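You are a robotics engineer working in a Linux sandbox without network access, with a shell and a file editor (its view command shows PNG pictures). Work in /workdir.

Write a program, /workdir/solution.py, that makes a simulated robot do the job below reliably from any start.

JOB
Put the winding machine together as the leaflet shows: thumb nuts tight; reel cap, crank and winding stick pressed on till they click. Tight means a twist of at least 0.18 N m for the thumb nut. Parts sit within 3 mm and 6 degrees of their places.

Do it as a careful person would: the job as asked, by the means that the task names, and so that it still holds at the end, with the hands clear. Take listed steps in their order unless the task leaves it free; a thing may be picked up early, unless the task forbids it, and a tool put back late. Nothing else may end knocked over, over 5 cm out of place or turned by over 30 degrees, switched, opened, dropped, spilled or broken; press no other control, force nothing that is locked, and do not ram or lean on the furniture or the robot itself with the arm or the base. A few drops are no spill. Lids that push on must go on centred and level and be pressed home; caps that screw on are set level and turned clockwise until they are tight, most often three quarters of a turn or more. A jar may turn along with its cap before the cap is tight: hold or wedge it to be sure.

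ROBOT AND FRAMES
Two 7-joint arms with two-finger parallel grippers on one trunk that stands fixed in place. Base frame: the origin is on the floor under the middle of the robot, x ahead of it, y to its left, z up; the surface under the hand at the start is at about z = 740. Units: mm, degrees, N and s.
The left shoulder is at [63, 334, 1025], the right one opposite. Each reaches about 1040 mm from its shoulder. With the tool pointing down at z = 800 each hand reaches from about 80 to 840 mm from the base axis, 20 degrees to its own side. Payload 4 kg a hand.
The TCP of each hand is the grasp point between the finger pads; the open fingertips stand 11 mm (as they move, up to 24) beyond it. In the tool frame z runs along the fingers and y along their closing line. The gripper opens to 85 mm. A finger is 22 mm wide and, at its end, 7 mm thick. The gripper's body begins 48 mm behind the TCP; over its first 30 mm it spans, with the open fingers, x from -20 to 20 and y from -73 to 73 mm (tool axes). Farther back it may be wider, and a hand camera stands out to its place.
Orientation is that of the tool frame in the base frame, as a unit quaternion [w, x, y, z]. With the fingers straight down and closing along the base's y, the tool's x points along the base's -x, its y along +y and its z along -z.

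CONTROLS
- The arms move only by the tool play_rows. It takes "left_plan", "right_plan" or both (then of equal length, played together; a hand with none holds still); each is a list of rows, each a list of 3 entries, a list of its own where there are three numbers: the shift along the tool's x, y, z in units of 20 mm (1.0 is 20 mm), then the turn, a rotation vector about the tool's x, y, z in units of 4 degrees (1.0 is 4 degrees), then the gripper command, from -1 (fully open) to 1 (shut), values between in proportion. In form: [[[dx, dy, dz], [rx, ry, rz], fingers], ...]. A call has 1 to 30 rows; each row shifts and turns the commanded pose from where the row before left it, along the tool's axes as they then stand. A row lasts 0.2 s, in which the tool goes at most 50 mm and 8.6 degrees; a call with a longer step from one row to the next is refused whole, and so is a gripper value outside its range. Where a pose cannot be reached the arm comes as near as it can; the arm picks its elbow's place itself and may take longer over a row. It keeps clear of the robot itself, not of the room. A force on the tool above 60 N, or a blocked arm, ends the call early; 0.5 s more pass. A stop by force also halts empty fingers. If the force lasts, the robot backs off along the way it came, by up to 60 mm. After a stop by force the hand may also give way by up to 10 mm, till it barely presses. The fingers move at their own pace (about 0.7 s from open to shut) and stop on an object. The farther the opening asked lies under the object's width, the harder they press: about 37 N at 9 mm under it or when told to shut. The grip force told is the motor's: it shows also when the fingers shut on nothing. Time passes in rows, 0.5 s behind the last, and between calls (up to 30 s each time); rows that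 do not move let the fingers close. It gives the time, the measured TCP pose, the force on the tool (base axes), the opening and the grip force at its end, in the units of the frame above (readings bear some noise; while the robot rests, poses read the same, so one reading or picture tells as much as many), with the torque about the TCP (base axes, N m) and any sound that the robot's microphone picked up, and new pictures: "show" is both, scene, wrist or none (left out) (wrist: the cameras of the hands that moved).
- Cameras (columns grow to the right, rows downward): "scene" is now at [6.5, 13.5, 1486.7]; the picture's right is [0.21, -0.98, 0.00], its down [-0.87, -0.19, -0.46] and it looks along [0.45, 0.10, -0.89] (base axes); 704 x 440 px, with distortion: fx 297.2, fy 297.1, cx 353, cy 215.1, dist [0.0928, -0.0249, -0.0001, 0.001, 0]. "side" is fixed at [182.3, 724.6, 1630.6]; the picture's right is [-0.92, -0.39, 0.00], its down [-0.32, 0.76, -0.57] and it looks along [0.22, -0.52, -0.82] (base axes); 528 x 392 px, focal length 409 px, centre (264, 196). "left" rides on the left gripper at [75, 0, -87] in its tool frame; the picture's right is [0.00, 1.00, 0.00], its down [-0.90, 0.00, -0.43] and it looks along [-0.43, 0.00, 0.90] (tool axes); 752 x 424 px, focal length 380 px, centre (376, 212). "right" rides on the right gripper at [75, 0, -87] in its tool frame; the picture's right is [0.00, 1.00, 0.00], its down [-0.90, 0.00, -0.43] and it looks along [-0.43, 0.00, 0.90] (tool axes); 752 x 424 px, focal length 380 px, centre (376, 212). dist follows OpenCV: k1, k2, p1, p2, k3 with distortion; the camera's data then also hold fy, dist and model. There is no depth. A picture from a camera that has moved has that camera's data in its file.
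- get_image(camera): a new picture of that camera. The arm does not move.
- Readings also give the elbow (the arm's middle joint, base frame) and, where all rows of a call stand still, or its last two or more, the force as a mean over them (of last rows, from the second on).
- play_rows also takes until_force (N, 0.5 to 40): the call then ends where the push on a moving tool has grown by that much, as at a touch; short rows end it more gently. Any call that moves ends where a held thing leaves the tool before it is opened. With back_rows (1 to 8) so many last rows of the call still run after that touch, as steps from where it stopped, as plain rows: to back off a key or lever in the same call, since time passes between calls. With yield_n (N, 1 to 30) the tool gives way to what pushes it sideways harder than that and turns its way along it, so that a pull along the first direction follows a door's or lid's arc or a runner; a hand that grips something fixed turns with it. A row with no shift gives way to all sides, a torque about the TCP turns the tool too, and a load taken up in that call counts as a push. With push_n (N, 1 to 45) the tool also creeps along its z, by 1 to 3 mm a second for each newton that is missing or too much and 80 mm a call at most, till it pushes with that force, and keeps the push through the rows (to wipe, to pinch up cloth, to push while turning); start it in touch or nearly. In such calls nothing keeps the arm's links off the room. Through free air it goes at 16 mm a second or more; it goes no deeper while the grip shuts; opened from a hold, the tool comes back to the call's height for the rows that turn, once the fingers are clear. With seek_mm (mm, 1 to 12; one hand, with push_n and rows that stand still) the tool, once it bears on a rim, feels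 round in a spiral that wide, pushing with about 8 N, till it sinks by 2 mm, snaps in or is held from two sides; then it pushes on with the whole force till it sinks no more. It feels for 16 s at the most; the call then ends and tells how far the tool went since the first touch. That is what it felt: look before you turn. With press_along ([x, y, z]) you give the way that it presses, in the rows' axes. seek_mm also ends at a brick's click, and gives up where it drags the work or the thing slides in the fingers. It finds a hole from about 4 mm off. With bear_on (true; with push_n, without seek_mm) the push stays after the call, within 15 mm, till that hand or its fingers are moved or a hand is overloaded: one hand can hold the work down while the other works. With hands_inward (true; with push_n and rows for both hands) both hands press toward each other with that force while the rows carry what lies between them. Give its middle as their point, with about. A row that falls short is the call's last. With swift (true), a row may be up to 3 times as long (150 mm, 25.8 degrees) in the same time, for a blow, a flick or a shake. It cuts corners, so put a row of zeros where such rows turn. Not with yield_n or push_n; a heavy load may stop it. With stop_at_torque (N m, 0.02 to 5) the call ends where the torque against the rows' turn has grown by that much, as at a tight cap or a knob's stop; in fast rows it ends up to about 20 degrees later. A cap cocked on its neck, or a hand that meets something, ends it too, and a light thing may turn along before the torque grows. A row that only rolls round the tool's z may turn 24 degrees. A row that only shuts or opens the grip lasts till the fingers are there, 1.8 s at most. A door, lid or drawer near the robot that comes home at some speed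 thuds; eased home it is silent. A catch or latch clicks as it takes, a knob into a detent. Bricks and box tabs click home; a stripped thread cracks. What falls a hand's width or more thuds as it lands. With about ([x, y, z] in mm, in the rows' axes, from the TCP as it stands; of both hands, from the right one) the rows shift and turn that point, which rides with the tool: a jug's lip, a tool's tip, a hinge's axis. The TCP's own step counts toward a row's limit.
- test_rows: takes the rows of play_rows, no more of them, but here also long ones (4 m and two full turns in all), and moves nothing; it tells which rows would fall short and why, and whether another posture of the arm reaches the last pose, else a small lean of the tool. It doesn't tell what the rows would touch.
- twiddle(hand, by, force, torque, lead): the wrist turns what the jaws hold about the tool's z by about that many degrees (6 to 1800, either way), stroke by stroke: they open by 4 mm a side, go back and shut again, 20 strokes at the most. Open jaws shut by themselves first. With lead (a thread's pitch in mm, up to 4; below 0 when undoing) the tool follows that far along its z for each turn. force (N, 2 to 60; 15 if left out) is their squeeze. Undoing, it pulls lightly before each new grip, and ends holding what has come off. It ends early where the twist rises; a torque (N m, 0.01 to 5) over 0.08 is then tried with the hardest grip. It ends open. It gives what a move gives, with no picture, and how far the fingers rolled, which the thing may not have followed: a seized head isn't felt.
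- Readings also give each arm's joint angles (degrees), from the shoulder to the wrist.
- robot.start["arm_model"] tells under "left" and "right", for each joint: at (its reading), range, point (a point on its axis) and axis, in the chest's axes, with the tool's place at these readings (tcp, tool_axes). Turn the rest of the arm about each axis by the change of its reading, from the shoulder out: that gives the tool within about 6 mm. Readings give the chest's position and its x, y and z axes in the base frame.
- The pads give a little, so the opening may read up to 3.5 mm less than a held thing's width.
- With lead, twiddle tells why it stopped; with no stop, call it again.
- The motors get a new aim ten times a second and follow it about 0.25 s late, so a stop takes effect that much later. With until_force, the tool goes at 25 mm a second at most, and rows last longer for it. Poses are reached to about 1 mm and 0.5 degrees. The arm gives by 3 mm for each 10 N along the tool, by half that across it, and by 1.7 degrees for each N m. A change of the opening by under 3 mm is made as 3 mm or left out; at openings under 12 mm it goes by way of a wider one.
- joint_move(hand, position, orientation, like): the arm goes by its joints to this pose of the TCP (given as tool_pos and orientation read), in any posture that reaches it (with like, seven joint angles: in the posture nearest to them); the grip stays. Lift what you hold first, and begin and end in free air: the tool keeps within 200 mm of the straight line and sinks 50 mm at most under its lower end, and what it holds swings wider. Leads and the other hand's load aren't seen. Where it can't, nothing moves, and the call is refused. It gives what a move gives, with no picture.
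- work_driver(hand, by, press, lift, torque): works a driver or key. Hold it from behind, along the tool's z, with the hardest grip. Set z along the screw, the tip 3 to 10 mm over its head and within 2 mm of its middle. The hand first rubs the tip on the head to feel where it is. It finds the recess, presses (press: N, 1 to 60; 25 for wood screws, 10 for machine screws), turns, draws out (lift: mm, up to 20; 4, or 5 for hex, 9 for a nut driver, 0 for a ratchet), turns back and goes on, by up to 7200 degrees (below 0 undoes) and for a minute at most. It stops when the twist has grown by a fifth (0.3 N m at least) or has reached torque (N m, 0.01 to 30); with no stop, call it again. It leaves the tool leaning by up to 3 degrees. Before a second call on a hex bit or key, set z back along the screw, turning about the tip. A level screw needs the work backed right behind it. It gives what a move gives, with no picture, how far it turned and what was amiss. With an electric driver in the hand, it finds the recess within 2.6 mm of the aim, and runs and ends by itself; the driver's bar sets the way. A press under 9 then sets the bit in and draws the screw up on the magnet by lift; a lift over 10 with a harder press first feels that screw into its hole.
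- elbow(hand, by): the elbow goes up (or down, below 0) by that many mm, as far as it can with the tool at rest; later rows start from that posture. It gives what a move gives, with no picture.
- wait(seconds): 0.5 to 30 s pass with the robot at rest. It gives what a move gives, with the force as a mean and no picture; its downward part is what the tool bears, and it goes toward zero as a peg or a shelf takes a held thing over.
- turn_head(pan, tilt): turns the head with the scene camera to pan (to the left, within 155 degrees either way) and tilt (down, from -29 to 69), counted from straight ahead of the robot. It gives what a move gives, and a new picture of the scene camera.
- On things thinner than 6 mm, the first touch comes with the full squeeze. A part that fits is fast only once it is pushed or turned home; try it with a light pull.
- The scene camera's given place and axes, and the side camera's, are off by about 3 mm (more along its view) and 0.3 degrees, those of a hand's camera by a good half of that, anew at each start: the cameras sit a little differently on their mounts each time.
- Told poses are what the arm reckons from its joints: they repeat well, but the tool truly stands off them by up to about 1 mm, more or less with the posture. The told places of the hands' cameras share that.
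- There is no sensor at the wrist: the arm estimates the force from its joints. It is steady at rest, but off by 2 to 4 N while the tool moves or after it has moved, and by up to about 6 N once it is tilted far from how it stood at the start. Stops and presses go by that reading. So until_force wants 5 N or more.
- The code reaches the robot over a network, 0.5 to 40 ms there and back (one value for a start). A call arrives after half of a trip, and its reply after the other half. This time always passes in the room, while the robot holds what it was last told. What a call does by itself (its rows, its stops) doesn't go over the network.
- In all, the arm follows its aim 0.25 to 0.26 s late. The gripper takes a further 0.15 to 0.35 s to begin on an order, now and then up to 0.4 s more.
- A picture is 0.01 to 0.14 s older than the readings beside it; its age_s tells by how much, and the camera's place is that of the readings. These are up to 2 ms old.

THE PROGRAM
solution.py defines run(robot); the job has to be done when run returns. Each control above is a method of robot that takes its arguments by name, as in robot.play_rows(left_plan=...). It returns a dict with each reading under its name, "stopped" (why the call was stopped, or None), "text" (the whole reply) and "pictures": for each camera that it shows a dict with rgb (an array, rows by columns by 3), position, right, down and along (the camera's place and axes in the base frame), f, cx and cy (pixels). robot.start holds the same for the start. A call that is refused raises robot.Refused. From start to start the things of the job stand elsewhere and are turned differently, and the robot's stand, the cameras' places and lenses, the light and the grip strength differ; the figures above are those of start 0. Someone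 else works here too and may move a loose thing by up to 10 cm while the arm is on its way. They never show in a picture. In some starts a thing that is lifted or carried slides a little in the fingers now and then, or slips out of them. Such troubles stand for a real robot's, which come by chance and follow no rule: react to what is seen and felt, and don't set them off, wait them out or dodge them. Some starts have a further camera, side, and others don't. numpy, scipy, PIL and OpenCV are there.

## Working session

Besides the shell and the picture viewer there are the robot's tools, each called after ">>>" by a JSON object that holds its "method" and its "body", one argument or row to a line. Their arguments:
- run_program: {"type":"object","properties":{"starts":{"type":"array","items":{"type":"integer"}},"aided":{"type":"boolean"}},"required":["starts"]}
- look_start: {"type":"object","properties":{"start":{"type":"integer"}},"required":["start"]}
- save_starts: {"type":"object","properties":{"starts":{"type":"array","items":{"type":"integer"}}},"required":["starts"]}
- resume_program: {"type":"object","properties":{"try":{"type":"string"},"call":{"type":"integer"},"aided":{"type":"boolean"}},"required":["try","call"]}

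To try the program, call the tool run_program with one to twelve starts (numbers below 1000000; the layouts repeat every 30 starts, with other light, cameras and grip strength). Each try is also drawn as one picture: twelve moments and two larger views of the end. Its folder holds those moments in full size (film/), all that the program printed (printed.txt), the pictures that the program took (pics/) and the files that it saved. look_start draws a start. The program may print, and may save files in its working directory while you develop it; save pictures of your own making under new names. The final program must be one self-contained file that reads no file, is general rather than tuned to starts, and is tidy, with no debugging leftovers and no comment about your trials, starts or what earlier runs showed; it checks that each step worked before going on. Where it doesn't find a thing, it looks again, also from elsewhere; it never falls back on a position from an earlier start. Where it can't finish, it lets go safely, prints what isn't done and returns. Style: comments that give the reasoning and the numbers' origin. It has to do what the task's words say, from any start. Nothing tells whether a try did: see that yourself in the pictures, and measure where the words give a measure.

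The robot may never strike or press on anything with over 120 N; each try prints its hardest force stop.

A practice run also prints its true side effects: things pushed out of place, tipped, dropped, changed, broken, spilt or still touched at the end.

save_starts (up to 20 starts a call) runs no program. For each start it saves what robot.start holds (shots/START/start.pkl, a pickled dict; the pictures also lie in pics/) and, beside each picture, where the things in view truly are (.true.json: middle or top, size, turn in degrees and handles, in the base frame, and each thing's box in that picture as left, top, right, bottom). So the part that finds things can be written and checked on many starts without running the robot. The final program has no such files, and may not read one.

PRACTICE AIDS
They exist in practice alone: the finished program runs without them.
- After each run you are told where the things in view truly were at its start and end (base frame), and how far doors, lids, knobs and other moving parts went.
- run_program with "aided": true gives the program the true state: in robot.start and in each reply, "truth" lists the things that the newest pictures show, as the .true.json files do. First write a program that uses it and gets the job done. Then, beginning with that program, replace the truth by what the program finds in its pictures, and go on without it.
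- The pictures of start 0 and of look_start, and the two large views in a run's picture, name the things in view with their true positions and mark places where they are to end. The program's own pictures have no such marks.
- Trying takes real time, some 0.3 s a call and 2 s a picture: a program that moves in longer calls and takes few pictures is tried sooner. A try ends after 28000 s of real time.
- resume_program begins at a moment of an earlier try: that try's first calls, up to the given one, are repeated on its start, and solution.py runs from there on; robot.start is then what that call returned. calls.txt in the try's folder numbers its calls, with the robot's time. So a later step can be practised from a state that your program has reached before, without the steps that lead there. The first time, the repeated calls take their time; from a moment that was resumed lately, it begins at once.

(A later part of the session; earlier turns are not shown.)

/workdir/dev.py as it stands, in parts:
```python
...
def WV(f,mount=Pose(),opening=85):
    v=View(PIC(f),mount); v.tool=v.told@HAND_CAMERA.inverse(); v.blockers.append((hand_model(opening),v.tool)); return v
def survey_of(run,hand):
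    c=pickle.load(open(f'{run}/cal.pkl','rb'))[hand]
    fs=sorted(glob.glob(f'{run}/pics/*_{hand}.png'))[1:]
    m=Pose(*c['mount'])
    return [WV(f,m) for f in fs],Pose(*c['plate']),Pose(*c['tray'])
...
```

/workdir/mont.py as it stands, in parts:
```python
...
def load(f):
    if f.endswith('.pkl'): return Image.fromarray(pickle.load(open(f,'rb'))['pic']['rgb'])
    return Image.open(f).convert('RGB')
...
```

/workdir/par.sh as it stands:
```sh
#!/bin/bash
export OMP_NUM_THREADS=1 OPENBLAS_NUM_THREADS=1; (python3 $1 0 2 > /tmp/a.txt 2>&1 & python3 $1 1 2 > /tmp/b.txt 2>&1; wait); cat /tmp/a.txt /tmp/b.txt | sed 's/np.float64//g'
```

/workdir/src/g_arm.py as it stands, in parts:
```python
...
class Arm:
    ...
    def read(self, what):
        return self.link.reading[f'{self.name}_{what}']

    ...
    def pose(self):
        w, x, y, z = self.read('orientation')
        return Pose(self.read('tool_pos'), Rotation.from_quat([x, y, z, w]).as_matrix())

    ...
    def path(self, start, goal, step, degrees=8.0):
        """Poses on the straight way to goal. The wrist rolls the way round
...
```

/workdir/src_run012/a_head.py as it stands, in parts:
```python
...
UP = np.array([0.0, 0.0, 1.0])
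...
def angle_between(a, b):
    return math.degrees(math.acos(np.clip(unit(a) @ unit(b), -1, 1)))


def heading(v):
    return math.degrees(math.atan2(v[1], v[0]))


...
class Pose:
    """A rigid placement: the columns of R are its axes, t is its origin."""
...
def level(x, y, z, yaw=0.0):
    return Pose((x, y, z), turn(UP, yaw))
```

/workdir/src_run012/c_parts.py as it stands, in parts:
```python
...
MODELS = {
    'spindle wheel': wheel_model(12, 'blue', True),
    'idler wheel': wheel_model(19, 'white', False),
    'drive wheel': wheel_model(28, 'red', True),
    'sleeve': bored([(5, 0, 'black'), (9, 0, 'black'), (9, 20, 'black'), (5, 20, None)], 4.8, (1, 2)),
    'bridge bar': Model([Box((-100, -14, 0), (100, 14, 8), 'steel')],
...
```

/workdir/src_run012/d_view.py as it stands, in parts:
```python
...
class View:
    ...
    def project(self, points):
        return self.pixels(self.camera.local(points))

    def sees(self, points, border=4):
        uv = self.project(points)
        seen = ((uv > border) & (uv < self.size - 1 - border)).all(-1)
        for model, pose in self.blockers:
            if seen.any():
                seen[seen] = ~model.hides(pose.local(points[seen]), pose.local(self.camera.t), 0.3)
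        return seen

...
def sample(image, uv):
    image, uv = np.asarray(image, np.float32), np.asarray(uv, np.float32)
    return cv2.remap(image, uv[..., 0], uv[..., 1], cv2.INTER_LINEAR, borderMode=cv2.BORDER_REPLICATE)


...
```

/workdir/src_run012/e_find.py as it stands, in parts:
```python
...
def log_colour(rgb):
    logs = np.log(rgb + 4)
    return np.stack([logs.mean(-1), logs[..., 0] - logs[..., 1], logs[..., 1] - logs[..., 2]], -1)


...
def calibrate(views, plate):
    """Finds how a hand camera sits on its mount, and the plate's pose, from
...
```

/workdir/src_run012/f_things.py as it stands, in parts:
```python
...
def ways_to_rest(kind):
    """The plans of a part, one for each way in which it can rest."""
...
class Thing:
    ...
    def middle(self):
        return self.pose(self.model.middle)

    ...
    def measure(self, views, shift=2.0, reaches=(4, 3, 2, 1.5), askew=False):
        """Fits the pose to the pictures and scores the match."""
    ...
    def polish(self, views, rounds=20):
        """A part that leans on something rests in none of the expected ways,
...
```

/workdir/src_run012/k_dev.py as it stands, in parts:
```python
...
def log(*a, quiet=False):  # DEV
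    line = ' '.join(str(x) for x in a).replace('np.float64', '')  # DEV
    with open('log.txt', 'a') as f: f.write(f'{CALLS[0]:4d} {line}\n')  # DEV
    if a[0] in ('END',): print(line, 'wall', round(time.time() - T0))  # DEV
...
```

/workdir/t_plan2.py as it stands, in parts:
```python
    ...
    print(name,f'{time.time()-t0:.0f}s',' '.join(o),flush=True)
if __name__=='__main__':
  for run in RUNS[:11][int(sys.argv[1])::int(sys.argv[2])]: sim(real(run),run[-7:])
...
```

```bash
cd /workdir; for s in 137 162 141; do echo == $s; awk '/> crank/{p=1} /> crank .* direct/{p=0} p' runs/013_start$s/log.txt | grep -v -E "slides|astray" | cut -c1-130; done; grep -h twiddle runs/013_start1{29,39}/log.txt | cut -c1-150 | head -20; grep -h " ease" runs/013_*/log.txt | awk '{printf "%s ", $5}' 
```

```text
== 137
 459 > crank right prepare worth 15.2 tilt 101 hand [ 6.  20.7  6.8] 90 t 1306.0
 464  see 0.48 [0.71, 0.67] [ 0.7 -0.2 -1. ] [-4.8 -2.9  0.1] TRUE  crank [-0.3 -0.4 -0. ] tilt=102 yaw=62.0
 472  grip 14.0 [-2.2  0.   1.3] [0.1 0.  0.1]
 475    hover 14.0 TRUE  crank [ 0.3 -0.5  0.9] tilt=88 yaw=91.0
 479  down [ 0.3  2.1 -0.2] [-1.   0.1  0.6] stopped in row 5 (right hand): the force on the tool changed by as much as was asked;
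 481 > crank right prepare worth 11.2 tilt 90 hand [36.  21.7 37. ] 55 t 1342.0
 485  see 0.56 [0.67, 0.69] [-0.1  1.5 -1.3] [ 0.5  2.6 -0.8] TRUE  crank [ 0.2 -0.7  2.4] tilt=90 yaw=90.0
 485 TROUBLE the crank lies a little otherwise than it was seen
 485 > crank right prepare worth 15.5 tilt 93 hand [ 0.5 23.4  6.8] 90 t 1350.0
 489  see 0.53 [0.72, 0.64] [-0.4 -0.3 -3.7] [10.   1.6 -0.5] TRUE  crank [ 0.5 -0.4  3.7] tilt=90 yaw=90.0
 489 TROUBLE the crank lies a little otherwise than it was seen
 489 > crank right prepare worth 15.1 tilt 94 hand [36.  23.4 25.5] 90 t 1358.4
 493  see 0.44 [0.72, 0.53] [-1.9  1.2 -1.6] [ 5.5  4.  -1.4] TRUE  crank [ 1.9 -1.1  5.1] tilt=90 yaw=90.0
 493 TROUBLE the crank lies a little otherwise than it was seen
 493 > crank right prepare worth 12.2 tilt 98 hand [36.  23.4 22.3] 105 t 1366.0
 497  see 0.5 [0.73, 0.58] [ 0.3 -0.8  2.6] [-6.6  0.6  1.4] TRUE  crank [ 2.  -0.7  4.5] tilt=90 yaw=90.0
 497 TROUBLE the crank lies a little otherwise than it was seen
 497 > crank right prepare worth 13.1 tilt 99 hand [36.  23.4 22.3] 105 t 1372.5
 502  see 0.44 [0.7, 0.59] [ 2.6 -0.9  3. ] [ -9.9 -10.2   2.1] TRUE  crank [-0.3 -0.3  1.2] tilt=90 yaw=90.0
 502 TROUBLE the crank lies a little otherwise than it was seen
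 502 > crank right prepare worth 10.9 tilt 89 hand [36.  22.5 37.6] 55 t 1383.1
 506  see 0.58 [0.65, 0.72] [-0.3  0.5  0.5] [-0.9  2.7 -0.4] TRUE  crank [ 0.  -0.6  1.8] tilt=90 yaw=90.0
 511  grip 14.8 [-2.5  0.6  0. ] [0.4 0.  0. ]
 515    hover 14.8 TRUE  crank [ 0.2 -1.9  0.4] tilt=2 yaw=-177.0
 519  down [-0.8 -0.4  2.3] [-2.   1.   3.8] stopped in row 4 (right hand): the force on the tool changed by as much as was asked;
== 162
 435 > crank right prepare worth 14.6 tilt 98 hand [ 6.3 21.7  6.8] 90 t 1264.8
 440  see 0.33 [0.51, 0.56] [ 1.3 -0.2  2.3] [-2.  -0.2  0.2] TRUE  crank [-2.8  0.8 -1.2] tilt=100 yaw=43.0
 440 TROUBLE the crank is not where it was seen
 559 found crank [ 329. -423.  753.] 100 0.46
 559 > crank right prepare worth 14.7 tilt 100 hand [ 6.3 21.7  6.8] 90 t 1535.8
 563  see 0.37 [0.55, 0.57] [1.4 0.  2.2] [-2.1 -0.1  0.6] TRUE  crank [-2.4  0.5 -1. ] tilt=100 yaw=43.0
 568  grip 13.9 [-0.5 -0.7 -0.5] [0.  0.  0.3]
 571    hover 13.9 TRUE  crank [-1.  -1.1  0.2] tilt=89 yaw=90.0
 575  down [ 0.   2.1 -0.2] [ 0.4 -0.2  2.1] stopped in row 5 (right hand): the force on the tool changed by as much as was asked;
 577 > crank left prepare worth 12.0 tilt 90 hand [36.  21.7 37. ] 55 t 1592.3
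 582  see 0.49 [0.65, 0.68] [ 0.6 -0.9  0.4] [-3.6 -1.2 -0.3] TRUE  crank [-1.1  0.6  1. ] tilt=90 yaw=89.0
 587  grip 14.8 [ 1.7 -0.6  1. ] [-0.4  0.   0.4]
 591    hover 14.8 TRUE  crank [-0.5 -1.9  0.4] tilt=3 yaw=-176.0
 595  down [ 0.3 -0.   2.4] [ 4.4 -4.4  0.3] stopped in row 5 (left hand): the force on the tool changed by as much as was asked; 
== 141
 422 > crank right prepare worth 14.8 tilt 90 hand [36.  23.4 25.5] 90 t 1267.1
 427  see 0.42 [0.64, 0.63] [-0.7  0.3  0. ] [-1.6 -0.1  1. ] TRUE  crank [ 1.6  0.3 -0.6] tilt=90 yaw=-43.0
 435  grip 14.4 [-1.   0.7 -1.1] [ 0.4  0.  -0.4]
 438    hover 14.4 TRUE  crank [ 1.5 -0.  -0.5] tilt=91 yaw=0.0
 442  down [0.  2.2 0.1] [-1.3  0.9  1.2] stopped in row 5 (right hand): the force on the tool changed by as much as was asked; th
 444 > crank right prepare worth 12.6 tilt 90 hand [36.  21.7 37. ] 55 t 1302.6
 448  see 0.42 [0.68, 0.59] [-0.5 -0.3 -2.1] [ 3.7 -2.7 -1. ] TRUE  crank [1.2 0.3 3.2] tilt=90 yaw=0.0
 448 TROUBLE the crank lies a little otherwise than it was seen
 448 > crank right prepare worth 10.5 tilt 94 hand [36.  23.4 34.6] 55 t 1308.5
 452  see 0.46 [0.66, 0.62] [ 0.1  0.  -0.6] [-0.1  0.8 -0.4] TRUE  crank [1.2 0.4 4. ] tilt=90 yaw=0.0
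 456  grip 14.8 [-0.5  2.6  1.9] [0.  0.  0.6]
 460    hover 14.8 TRUE  crank [ 1.3 -1.5  0.4] tilt=3 yaw=-175.0
 464  down [-0.5  0.5  2.2] [-0.9  0.4  0.6] stopped in row 5 (right hand): the force on the tool changed by as much as was asked;
 196   twiddle 0.2 [-0.2  0.6  1.1] 38.4 43.6 fingers rolled: 700.0 | strokes: 6 395.6
 201   twiddle 0.2 [ 0.3 -0.   0.7] 38.4 41.4 fingers rolled: 700.0 | strokes: 6 459.7
 206   twiddle 0.2 [ 0.1 -0.5  1. ] 38.9 39.5 fingers rolled: 700.0 | strokes: 6 523.1
 211   twiddle 0.2 [ 0.7  0.5 -0.8] 38.4 117.8 fingers rolled: 67.0 | strokes: 3 | stopped: the twist at the wrist rose to the torque asked for 542.2
 216   twiddle 0.33 [0.5 0.5 0. ] 38.4 82.2 fingers rolled: 30.0 | strokes: 2 561.5
 240   twiddle 0.2 [ 0.1 -0.6  0.3] 38.9 31.4 fingers rolled: 700.0 | strokes: 6 650.9
 245   twiddle 0.2 [-0.2 -0.9  0.7] 38.9 31.3 fingers rolled: 700.0 | strokes: 6 715.4
 250   twiddle 0.2 [ 0.2 -0.7 -0.3] 38.4 31.9 fingers rolled: 700.0 | strokes: 6 780.2
 255   twiddle 0.2 [ 0.1 -0.8  0.2] 38.4 122.1 fingers rolled: 67.0 | strokes: 3 | stopped: the twist at the wrist rose to the torque asked for 800.2
 260   twiddle 0.33 [ 0.1 -0.2 -1. ] 38.9 60.3 fingers rolled: 2.0 | strokes: 2 | stopped: the twist at the wrist rose to the torque asked for 818.5
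 342   twiddle 0.2 [0.9 0.4 1.2] 38.9 35.5 fingers rolled: 700.0 | strokes: 6 997.0
 347   twiddle 0.2 [ 0.1  0.4 -0.5] 38.4 35.1 fingers rolled: 700.0 | strokes: 6 1061.7
 352   twiddle 0.2 [0.4 0.1 0.3] 38.9 35.1 fingers rolled: 700.0 | strokes: 6 1127.2
 357   twiddle 0.2 [ 0.3  0.1 -0.7] 38.4 123.2 fingers rolled: 70.0 | strokes: 3 | stopped: the twist at the wrist rose to the torque asked for 1146.2
 361   twiddle 0.33 [ 0.1 -0.9 -0.1] 38.4 74.8 fingers rolled: 30.0 | strokes: 1 1157.9
 244   twiddle 0.2 [0.  0.3 0.2] 38.9 33.0 stops so far: 1, the hardest at 111 N | fingers rolled: 700.0 | strokes: 6 473.0
 249   twiddle 0.2 [ 0.4 -0.3  0.5] 38.4 30.7 stops so far: 1, the hardest at 111 N | fingers rolled: 700.0 | strokes: 6 538.6
 254   twiddle 0.2 [ 0.  -0.7 -0. ] 38.4 29.3 stops so far: 1, the hardest at 111 N | fingers rolled: 700.0 | strokes: 6 603.1
 259   twiddle 0.2 [-0.4 -0.5 -0.1] 38.4 104.3 stops so far: 1, the hardest at 111 N | fingers rolled: 66.0 | strokes: 3 | stopped: the twist at the w
 262   twiddle 0.33 [0.  0.6 0.1] 38.4 50.8 stops so far: 1, the hardest at 111 N | fingers rolled: 1.0 | strokes: 2 | stopped: the twist at the wrist
5.2] -1.8 -1.5 4.2] 4.8] 5.2] -1.7 4.1] 4.2] -0.5 -2. 4. 5.1] 3.8] 4.3] 4.1] 4.7] 5. 4. 5.1] 5.8] 4.9] -2.1 3.9] 5.3] 5.2] 4.2] -1.6 4.5] 4.4] 5.2] 5. 5.3] 5. 5.5] 4.8] -0.3 4.9] 5. 4.5] 4.9] 5.3] -3.5 -0.9 5.1] 5.4] -1.1 -0.3 5.7] 5.3] 4.2] 5. 
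```

```bash
cd /workdir; cat > t_crank.py <<'EOF'
# collect the close looks at the crank with truth-based start poses
from dev import *
import re
def mount_of(run,hand):
    cf=run+f'/m_{hand}.pkl'
    if not os.path.exists(cf):
        L=[l for l in open(run+'/log.txt') if ' plate '+hand in l][0]; p=[float(x) for x in L.replace('[',' ').replace(']',' ').split()[3:]]
        fs=sorted(glob.glob(f'{run}/pics/*_{hand}.png'))[1:9]
        m,plate,_=calibrate([WV(f) for f in fs[:3]],level(*p[3:7]))
        t=[float(x) for x in [l for l in open(run+'/log.txt') if ' tray '+hand in l][0].replace('[',' ').replace(']',' ').split()[3:6]]
        V=[WV(f,m) for f in fs[3:]]; felt=np.array([(t[0]+x,t[1]+y,745) for x in range(-100,101,11) for y in range(-100,101,12)],float)
        g=np.median(log_colour(np.vstack([sample(v.rgb,v.project(felt)[None])[0][v.sees(felt)] for v in V])),0)
        pickle.dump((m.t,m.R,g,plate.t,plate.R),open(cf,'wb'))
    t,R,g,pt,pR=pickle.load(open(cf,'rb')); return Pose(t,R),g,Pose(pt,pR)
def looks(run,kind='crank'):
    """(call, hand, views, log line) of each close look"""
    hand=None;out=[]
    for l in open(run+'/log.txt'):
        w=l.split()
        if w[1]=='>': k=' '.join(w[2:]); cur=k.startswith(kind); hand='left' if ' left ' in l else 'right'; mode='direct' if 'direct' in l else 'prep'
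        if w[1]=='see' and cur:
            m,g,_=mount_of(run,hand); fs=[f for f in sorted(glob.glob(f'{run}/pics/*_{hand}.png')) if int(os.path.basename(f)[:3])<=int(w[0])][-2:]
            V=[WV(f,m,26) for f in fs]
            for v in V: v.grey=g
            out.append((int(w[0]),hand,V,l,mode))
    return out
if __name__=='__main__':
    cases=[]
    for run in sorted(glob.glob('runs/01[23]_*'))[int(sys.argv[1])::int(sys.argv[2])]:
        for call,hand,V,l,mode in looks(run):
            c=V[0].tool((55,0,115)); tr=re.search(r'TRUE  crank \[(.*)\]( tilt=(\d+))? yaw=(.*)',l)
            tilt,yaw=int(tr.group(3) or 0),float(tr.group(4)); best=None
            stances=[ways_to_rest('crank')[k].stance for k in ((0,) if tilt<20 else (1,2))]
            for st in stances:
                for dz in (0,) if tilt>20 else (0,6):
                    floor=745 if c[2]>751 else 740
                    th=Thing('crank',level(*c[:2],c[2]-st(MODELS['crank'].middle)[2],yaw)@st).measure(V,3,(8,5,3,2,1.5)).polish(V,8)
                    if not best or th.score>best.score: best=th
            cases.append((run,call,hand,best.pose.t,best.pose.R,tilt,yaw)); p=best.pose
            print(run[-3:],call,hand,tilt,yaw,'|',round(best.score,2),round(best.tilt),round(heading(p.R[:,0])),'pitch',round(90-angle_between(p.R[:,0],UP),1),best.middle.round(1),flush=True)
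    pickle.dump(cases,open(f'/tmp/crank{sys.argv[1]}.pkl','wb'))
EOF
time ./par.sh t_crank.py
```

```text
120 392 right 90 -69.0 | 0.11 93 -83 pitch -5.0 [503.9  -5.7 706.7]
120 414 left 90 -30.0 | 0.02 91 -34 pitch -3.3 [448.3 110.7 688.7]
120 438 right 4 177.0 | 0.12 17 176 pitch -6.1 [ 303.2 -346.6  752.1]
120 443 left 4 177.0 | 0.03 17 -177 pitch -3.7 [451.  107.3 709.9]
124 391 right 90 -114.0 | 0.07 88 -115 pitch 5.6 [558.9 -16.7 711.2]
124 411 left 90 -88.0 | 0.06 97 -85 pitch -2.9 [535.3 412.4 747.2]
124 430 left 4 3.0 | 0.03 5 -9 pitch -4.8 [495.1  11.2 703.4]
124 434 left 4 3.0 | 0.03 15 5 pitch 10.8 [505.3  12.2 701.1]
126 399 right 90 -175.0 | 0.09 99 -174 pitch -8.3 [559.5 -77.5 713.5]
126 418 left 90 -90.0 | 0.05 90 -90 pitch -15.2 [462.3 471.3 746. ]
126 440 left 4 -180.0 | 0.05 6 174 pitch -0.6 [500.6  60.5 700.1]
131 441 right 90 96.0 | 0.11 78 95 pitch 1.2 [632.5 -64.7 694.4]
131 463 right 4 178.0 | 0.15 14 -176 pitch 11.2 [629.7 -62.8 691.5]
130 423 right 90 -81.0 | 0.09 87 -80 pitch -1.7 [610.7  26.8 713.8]
130 448 left 90 -90.0 | 0.07 86 -85 pitch -5.3 [530.7 325.2 680.6]
130 453 right 90 -90.0 | 0.1 95 -89 pitch -2.1 [609.   24.7 713.6]
130 476 left 90 -90.0 | 0.09 96 -78 pitch -14.8 [548.3  58.  708.3]
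130 498 left 4 -180.0 | 0.06 11 -180 pitch 1.8 [460.3 -49.3 748.1]
135 472 right 90 35.0 | 0.1 87 31 pitch -13.1 [ 605.8 -106.9  696.4]
135 491 right 4 -179.0 | 0.04 12 -177 pitch 1.0 [ 609.  -104.1  696.7]
138 482 right 90 162.0 | 0.14 93 163 pitch -5.7 [ 707.1 -105.5  708.8]
138 506 left 90 -90.0 | 0.02 91 -88 pitch -4.1 [653.6 378.5 673.5]
138 527 right 4 178.0 | 0.11 14 -177 pitch -11.3 [ 710.8 -104.   707.4]
138 531 right 4 178.0 | 0.09 2 178 pitch -0.6 [ 708.6 -107.2  714.5]
140 423 right 90 165.0 | 0.06 89 167 pitch -4.6 [656.9 131.2 713.3]
140 445 left 90 -89.0 | 0.06 92 -91 pitch -10.3 [519.8 563.4 744.5]
140 465 left 4 -177.0 | 0.04 3 -179 pitch -2.3 [603.  161.5 707.8]
142 415 right 90 -67.0 | 0.12 84 -53 pitch -6.6 [608.2  29.8 713.5]
142 433 right 90 1.0 | 0.11 88 17 pitch -11.2 [606.1  29.9 714.5]
142 452 right 4 -176.0 | 0.11 20 -168 pitch -18.8 [606.4  33.  711.8]
163 462 right 0 -90.0 | 0.05 9 -94 pitch -8.3 [560.7  81.6 712.7]
121 410 right 90 121.0 | 0.1 82 126 pitch -4.6 [ 713.2 -106.   704.1]
121 414 right 90 121.0 | 0.1 82 126 pitch -4.6 [ 713.2 -106.   704.1]
121 432 right 90 -179.0 | 0.11 96 179 pitch -19.8 [ 709.1 -109.4  707.5]
121 451 right 4 180.0 | 0.13 7 -177 pitch -4.1 [ 706.2 -107.   705.2]
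125 376 right 90 -179.0 | 0.11 100 -178 pitch 5.1 [657.3  77.8 715. ]
125 399 left 90 -89.0 | 0.02 90 -88 pitch -4.0 [675.7 472.4 674.3]
125 418 left 4 -178.0 | 0.04 12 -162 pitch 11.9 [608.7 112.3 702.9]
128 398 right 90 -31.0 | 0.1 97 -30 pitch -11.9 [558.9 129.6 714.1]
128 415 right 4 -13.0 | 0.1 8 -16 pitch -3.3 [559.8 131.6 713.8]
129 445 right 90 -101.0 | 0.11 93 -93 pitch -2.9 [606.6  80.4 710.9]
129 468 left 90 -91.0 | 0.03 89 -92 pitch -3.7 [518.3 470.4 673.8]
129 490 left 4 180.0 | 0.04 18 -171 pitch -5.8 [550.5 108.1 707.7]
134 445 right 90 -113.0 | 0.14 107 -110 pitch -6.8 [ 608.7 -152.6  707.3]
134 464 left 90 -89.0 | 0.12 115 -73 pitch -13.8 [412.3 300.8 755.9]
134 484 right 4 -178.0 | 0.1 2 -172 pitch 0.1 [ 606.5 -155.8  709.6]
137 464 right 102 62.0 | 0.09 92 65 pitch 5.3 [557.3 129.1 713.3]
137 485 right 90 90.0 | 0.11 82 85 pitch -2.2 [558.1 132.2 713.1]
137 489 right 90 90.0 | 0.11 82 85 pitch -2.2 [558.1 132.2 713.1]
137 493 right 90 90.0 | 0.11 82 85 pitch -2.2 [558.1 132.2 713.1]
137 497 right 90 90.0 | 0.11 82 85 pitch -2.2 [558.1 132.2 713.1]
137 502 right 90 90.0 | 0.11 82 85 pitch -2.2 [558.1 132.2 713.1]
137 506 right 90 90.0 | 0.11 82 85 pitch -2.2 [558.1 132.2 713.1]
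137 525 right 4 -177.0 | 0.05 5 -174 pitch -3.7 [ 357.8 -222.2  681.6]
139 511 left 90 120.0 | 0.05 89 121 pitch -2.2 [516.5 374.4 755.9]
139 535 right 4 -178.0 | 0.1 10 180 pitch 9.6 [509.2 -55.  706.9]
141 427 right 90 -43.0 | 0.1 88 -42 pitch -4.5 [557.5  79.6 712.6]
141 448 right 90 0.0 | 0.06 93 17 pitch -15.2 [557.2  80.  714.3]
141 452 right 90 0.0 | 0.06 93 17 pitch -15.2 [557.2  80.  714.3]
141 470 right 4 -174.0 | 0.04 10 -173 pitch 10.0 [558.1  79.8 723.9]
162 440 right 100 43.0 | 0.05 88 44 pitch -4.0 [510.1  63.9 707.6]
162 563 right 100 43.0 | 0.06 90 39 pitch -2.8 [ 506.2 -254.1  784.6]
162 582 left 90 89.0 | 0.01 95 90 pitch -3.5 [390.6  26.8 784. ]
162 601 left 4 -177.0 | 0.02 4 -180 pitch 4.1 [389.4 266.3 784.5]
real	1m30.905s
user	2m55.886s
sys	0m1.066s
```

```bash
cd /workdir; ls runs/013_start137/pics/*.png | wc -l; ls runs/013_start137/pics/*.png | tail -12; grep -c get_image runs/013_start137/calls.txt; grep get_image runs/013_start137/calls.txt | tail -5; du -sh runs; df -h . | tail -1
```

```text
118
runs/013_start137/pics/550_right.png
runs/013_start137/pics/552_right.png
runs/013_start137/pics/554_right.png
runs/013_start137/pics/563_right.png
runs/013_start137/pics/571_right.png
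runs/013_start137/pics/573_right.png
runs/013_start137/pics/580_right.png
runs/013_start137/pics/602_right.png
runs/013_start137/pics/604_right.png
runs/013_start137/pics/606_right.png
runs/013_start137/pics/614_right.png
runs/013_start137/pics/624_right.png
114
553 1471.6 s get_image
555 1474.4 s get_image
557 1476.2 s get_image
565 1492.0 s get_image
575 1508.3 s get_image
1.7G	runs
/dev/vda        252G  3.2G   78G   4% /
```

```bash
cd /workdir; python3 - <<'EOF'
s=open('t_crank.py').read()
s=s.replace("def looks(","""def pic_index(run):
    calls=[int(l.split()[0]) for l in open(run+'/calls.txt') if 'get_image' in l or 'turn_head' in l]
    fs=[f for f in sorted(glob.glob(run+'/pics/*.png'),key=lambda f:int(os.path.basename(f).split('_')[0])) if not os.path.basename(f).startswith('000')]
    return dict(zip(calls,fs))
def looks(""")
s=s.replace("""fs=[f for f in sorted(glob.glob(f'{run}/pics/*_{hand}.png')) if int(os.path.basename(f)[:3])<=int(w[0])][-2:]""","fs=[f for c,f in pic_index(run).items() if c<=int(w[0])][-2:]")
open('t_crank.py','w').write(s)
EOF
time ./par.sh t_crank.py | cut -c1-75 | pr -2 -t -w 150
```

```text
120 392 right 90 -69.0 | 0.48 93 -70 pitch -3.5 [ 303.1 -347.	754.2]	   121 414 right 90 121.0 | 0.45 91 123 pitch -4.7 [ 543.6 -469.6  753.6]
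120 414 left 90 -30.0 | 0.56 92 -30 pitch -4.7 [ 3.618e+02 -4.000e-01  7.4 121 432 right 90 -179.0 | 0.52 91 -178 pitch -5.0 [564.3 -37.8 748.2]
120 438 right 4 177.0 | 0.11 21 -171 pitch -20.6 [292.1 241.2 764.3]	   121 451 right 4 180.0 | 0.65 4 180 pitch 4.3 [ 523.8 -465.2	765.4]
120 443 left 4 177.0 | 0.67 4 176 pitch 4.3 [314.8 292.9 765.5]		   125 376 right 90 -179.0 | 0.52 91 -178 pitch -2.1 [ 495.9 -288.2  754.1]
124 391 right 90 -114.0 | 0.55 93 -115 pitch 3.6 [ 371.5 -454.8	 751.5]	   125 399 left 90 -89.0 | 0.58 91 -90 pitch -6.5 [ 592.4 -181.1  754.7]
124 411 left 90 -88.0 | 0.45 98 -89 pitch 0.1 [411.6 -40.5 748.3]	   125 418 left 4 -178.0 | 0.63 6 -178 pitch 5.4 [468.3 360.1 765.1]
124 430 left 4 3.0 | 0.59 4 4 pitch 4.1 [616.2 348.2 766.1]		   128 398 right 90 -31.0 | 0.47 91 -31 pitch -3.5 [ 396.5 -202.1  753.1]
124 434 left 4 3.0 | 0.57 4 4 pitch 3.7 [616.3 348.3 766. ]		   128 415 right 4 -13.0 | 0.63 4 -12 pitch 3.3 [ 594.3 -334.8	765.2]
126 399 right 90 -175.0 | 0.53 91 -174 pitch -2.5 [ 401.5 -436.8  748.8]   129 445 right 90 -101.0 | 0.51 91 -101 pitch -4.1 [ 451.  -362.6  754.5]
126 418 left 90 -90.0 | 0.54 88 -90 pitch -7.4 [411.5 -49.7 747.4]	   129 468 left 90 -91.0 | 0.5 92 -91 pitch -2.5 [ 526.6 -202.2	 753.1]
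126 440 left 4 -180.0 | 0.62 5 -180 pitch 5.3 [366.  306.6 765.6]	   129 490 left 4 180.0 | 0.6 5 -180 pitch 4.8 [419.  268.4 765.4]
131 441 right 90 96.0 | 0.46 89 96 pitch -4.2 [ 518.8 -404.   753.2]	   134 445 right 90 -113.0 | 0.53 91 -113 pitch -3.1 [ 411.8 -483.5  753.5]
131 463 right 4 178.0 | 0.61 5 178 pitch 4.6 [ 509.7 -467.   764.9]	   134 464 left 90 -89.0 | 0.53 93 -89 pitch -2.0 [462.3 -88.5 748.4]
130 423 right 90 -81.0 | 0.58 91 -82 pitch -1.4 [ 417.8 -330.1	753.9]	   134 484 right 4 -178.0 | 0.64 4 -177 pitch 4.3 [419.	 207.6 765.8]
130 448 left 90 -90.0 | 0.52 88 -90 pitch -7.5 [462.2 -49.7 746.8]	   137 464 right 102 62.0 | 0.61 102 62 pitch 1.4 [ 375.4 -247.5  754.5]
130 453 right 90 -90.0 | 0.59 91 -91 pitch 3.0 [462.4 -50.2 746.1]	   137 485 right 90 90.0 | 0.55 92 89 pitch -1.7 [ 481.8 -117.4	 750.7]
130 476 left 90 -90.0 | 0.51 88 -91 pitch -8.0 [462.3 -49.6 746.7]	   137 489 right 90 90.0 | 0.54 90 89 pitch 4.6 [ 482.	-117.7	750.4]
130 498 left 4 -180.0 | 0.68 5 -180 pitch 4.5 [421.  308.8 765.6]	   137 493 right 90 90.0 | 0.45 98 88 pitch 6.3 [ 480.1 -117.3	749.1]
135 472 right 90 35.0 | 0.51 91 35 pitch -6.5 [ 440.3 -446.3  754.6]	   137 497 right 90 90.0 | 0.55 93 90 pitch -3.3 [ 481.3 -117.6	 753. ]
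135 491 right 4 -179.0 | 0.58 5 -179 pitch 4.8 [ 418.1 -365.5  765.2]	   137 502 right 90 90.0 | 0.33 84 91 pitch -12.9 [ 482.6 -117.6  750.2]
138 482 right 90 162.0 | 0.49 92 161 pitch -3.9 [ 604.5 -498.	748.1]	   137 506 right 90 90.0 | 0.59 89 90 pitch -3.5 [ 482.2 -117.3	 750.8]
138 506 left 90 -90.0 | 0.51 88 -90 pitch -4.3 [562.2 -39.  746.9]	   137 525 right 4 -177.0 | 0.67 5 -176 pitch 5.1 [ 362.2 -270.6  765. ]
138 527 right 4 178.0 | 0.59 5 178 pitch 5.0 [520.4 167.2 765. ]	   139 511 left 90 120.0 | 0.26 90 121 pitch -7.8 [ 325.  -340.5  754.5]
138 531 right 4 178.0 | 0.6 5 178 pitch 4.8 [520.6 166.9 765.1]		   139 535 right 4 -178.0 | 0.08 4 -171 pitch -4.0 [299.7 252.	765.3]
140 423 right 90 165.0 | 0.43 92 165 pitch -4.4 [ 488.8 -199.6	753.9]	   141 427 right 90 -43.0 | 0.43 90 -42 pitch -3.8 [ 366.5 -335.3  754.9]
140 445 left 90 -89.0 | 0.04 92 -89 pitch 4.8 [ 554.9 -234.1  752.3]	   141 448 right 90 0.0 | 0.53 94 -1 pitch 0.1 [411.8  -1.3 745.5]
140 465 left 4 -177.0 | 0.57 4 -177 pitch 3.7 [468.9 411.2 765.5]	   141 452 right 90 0.0 | 0.46 93 -1 pitch -2.3 [411.8	-1.4 744.8]
142 415 right 90 -67.0 | 0.44 92 -67 pitch -5.7 [ 425.5 -359.4	752.8]	   141 470 right 4 -174.0 | 0.57 5 -174 pitch 5.3 [ 367.1 -368.	  765.3]
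142 433 right 90 1.0 | 0.58 92 1 pitch -4.8 [462.  -50.8 746.8]		   162 440 right 100 43.0 | 0.41 98 42 pitch 5.8 [ 330.9 -422.4	 753.3]
142 452 right 4 -176.0 | 0.62 5 -175 pitch 4.6 [ 418.9 -314.5  765.6]	   162 563 right 100 43.0 | 0.38 97 43 pitch 0.6 [ 329.7 -423.	 753.2]
163 462 right 0 -90.0 | 0.64 2 -90 pitch -0.6 [ 372.6 -260.2  764. ]	   162 582 left 90 89.0 | 0.54 94 89 pitch -3.8 [ 362.6 -100.5	747.7]
121 410 right 90 121.0 | 0.44 90 122 pitch -10.1 [ 543.5 -470.2	 751.3]	   162 601 left 4 -177.0 | 0.59 5 -178 pitch 4.3 [319.1 259.4 765.4]
real	0m59.109s
user	1m53.025s
sys	0m0.176s
```

```bash
cd /workdir && ls && cat build.sh && wc -l src/*.py solution.py
```

```text
__pycache__
build.sh
crop.py
dev.py
geo.py
lib0.py
mont.py
par.sh
pics
runs
shots
solution.py
src
src_run010
src_run012
start0
stats.py
t_1.py
t_2.py
t_base.py
t_blk.py
t_cache.py
t_cal.py
t_cand.py
t_col.py
t_crank.py
t_dbg.py
t_det.py
t_dist.py
t_feat.py
t_feat2.py
t_feat3.py
t_leaf.py
t_mem.py
t_parts.py
t_patch.py
t_plan.py
t_plan2.py
t_sc.py
t_sc2.py
t_tray.py
truth30.pkl
x1.py
x2.py
x3.py
#!/bin/bash
# usage: build.sh [extra dev file ...]
cd /workdir; cat src/[a-z]_*.py "$@" > solution.py; python3 -m py_compile solution.py
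    69 src/a_head.py
   163 src/b_shapes.py
    91 src/c_parts.py
   149 src/d_view.py
   203 src/e_find.py
   126 src/f_things.py
   249 src/g_arm.py
   162 src/h_plan.py
   196 src/i_bench.py
   321 src/j_job.py
    16 src/k_dev.py
  1745 solution.py
  3490 total
```

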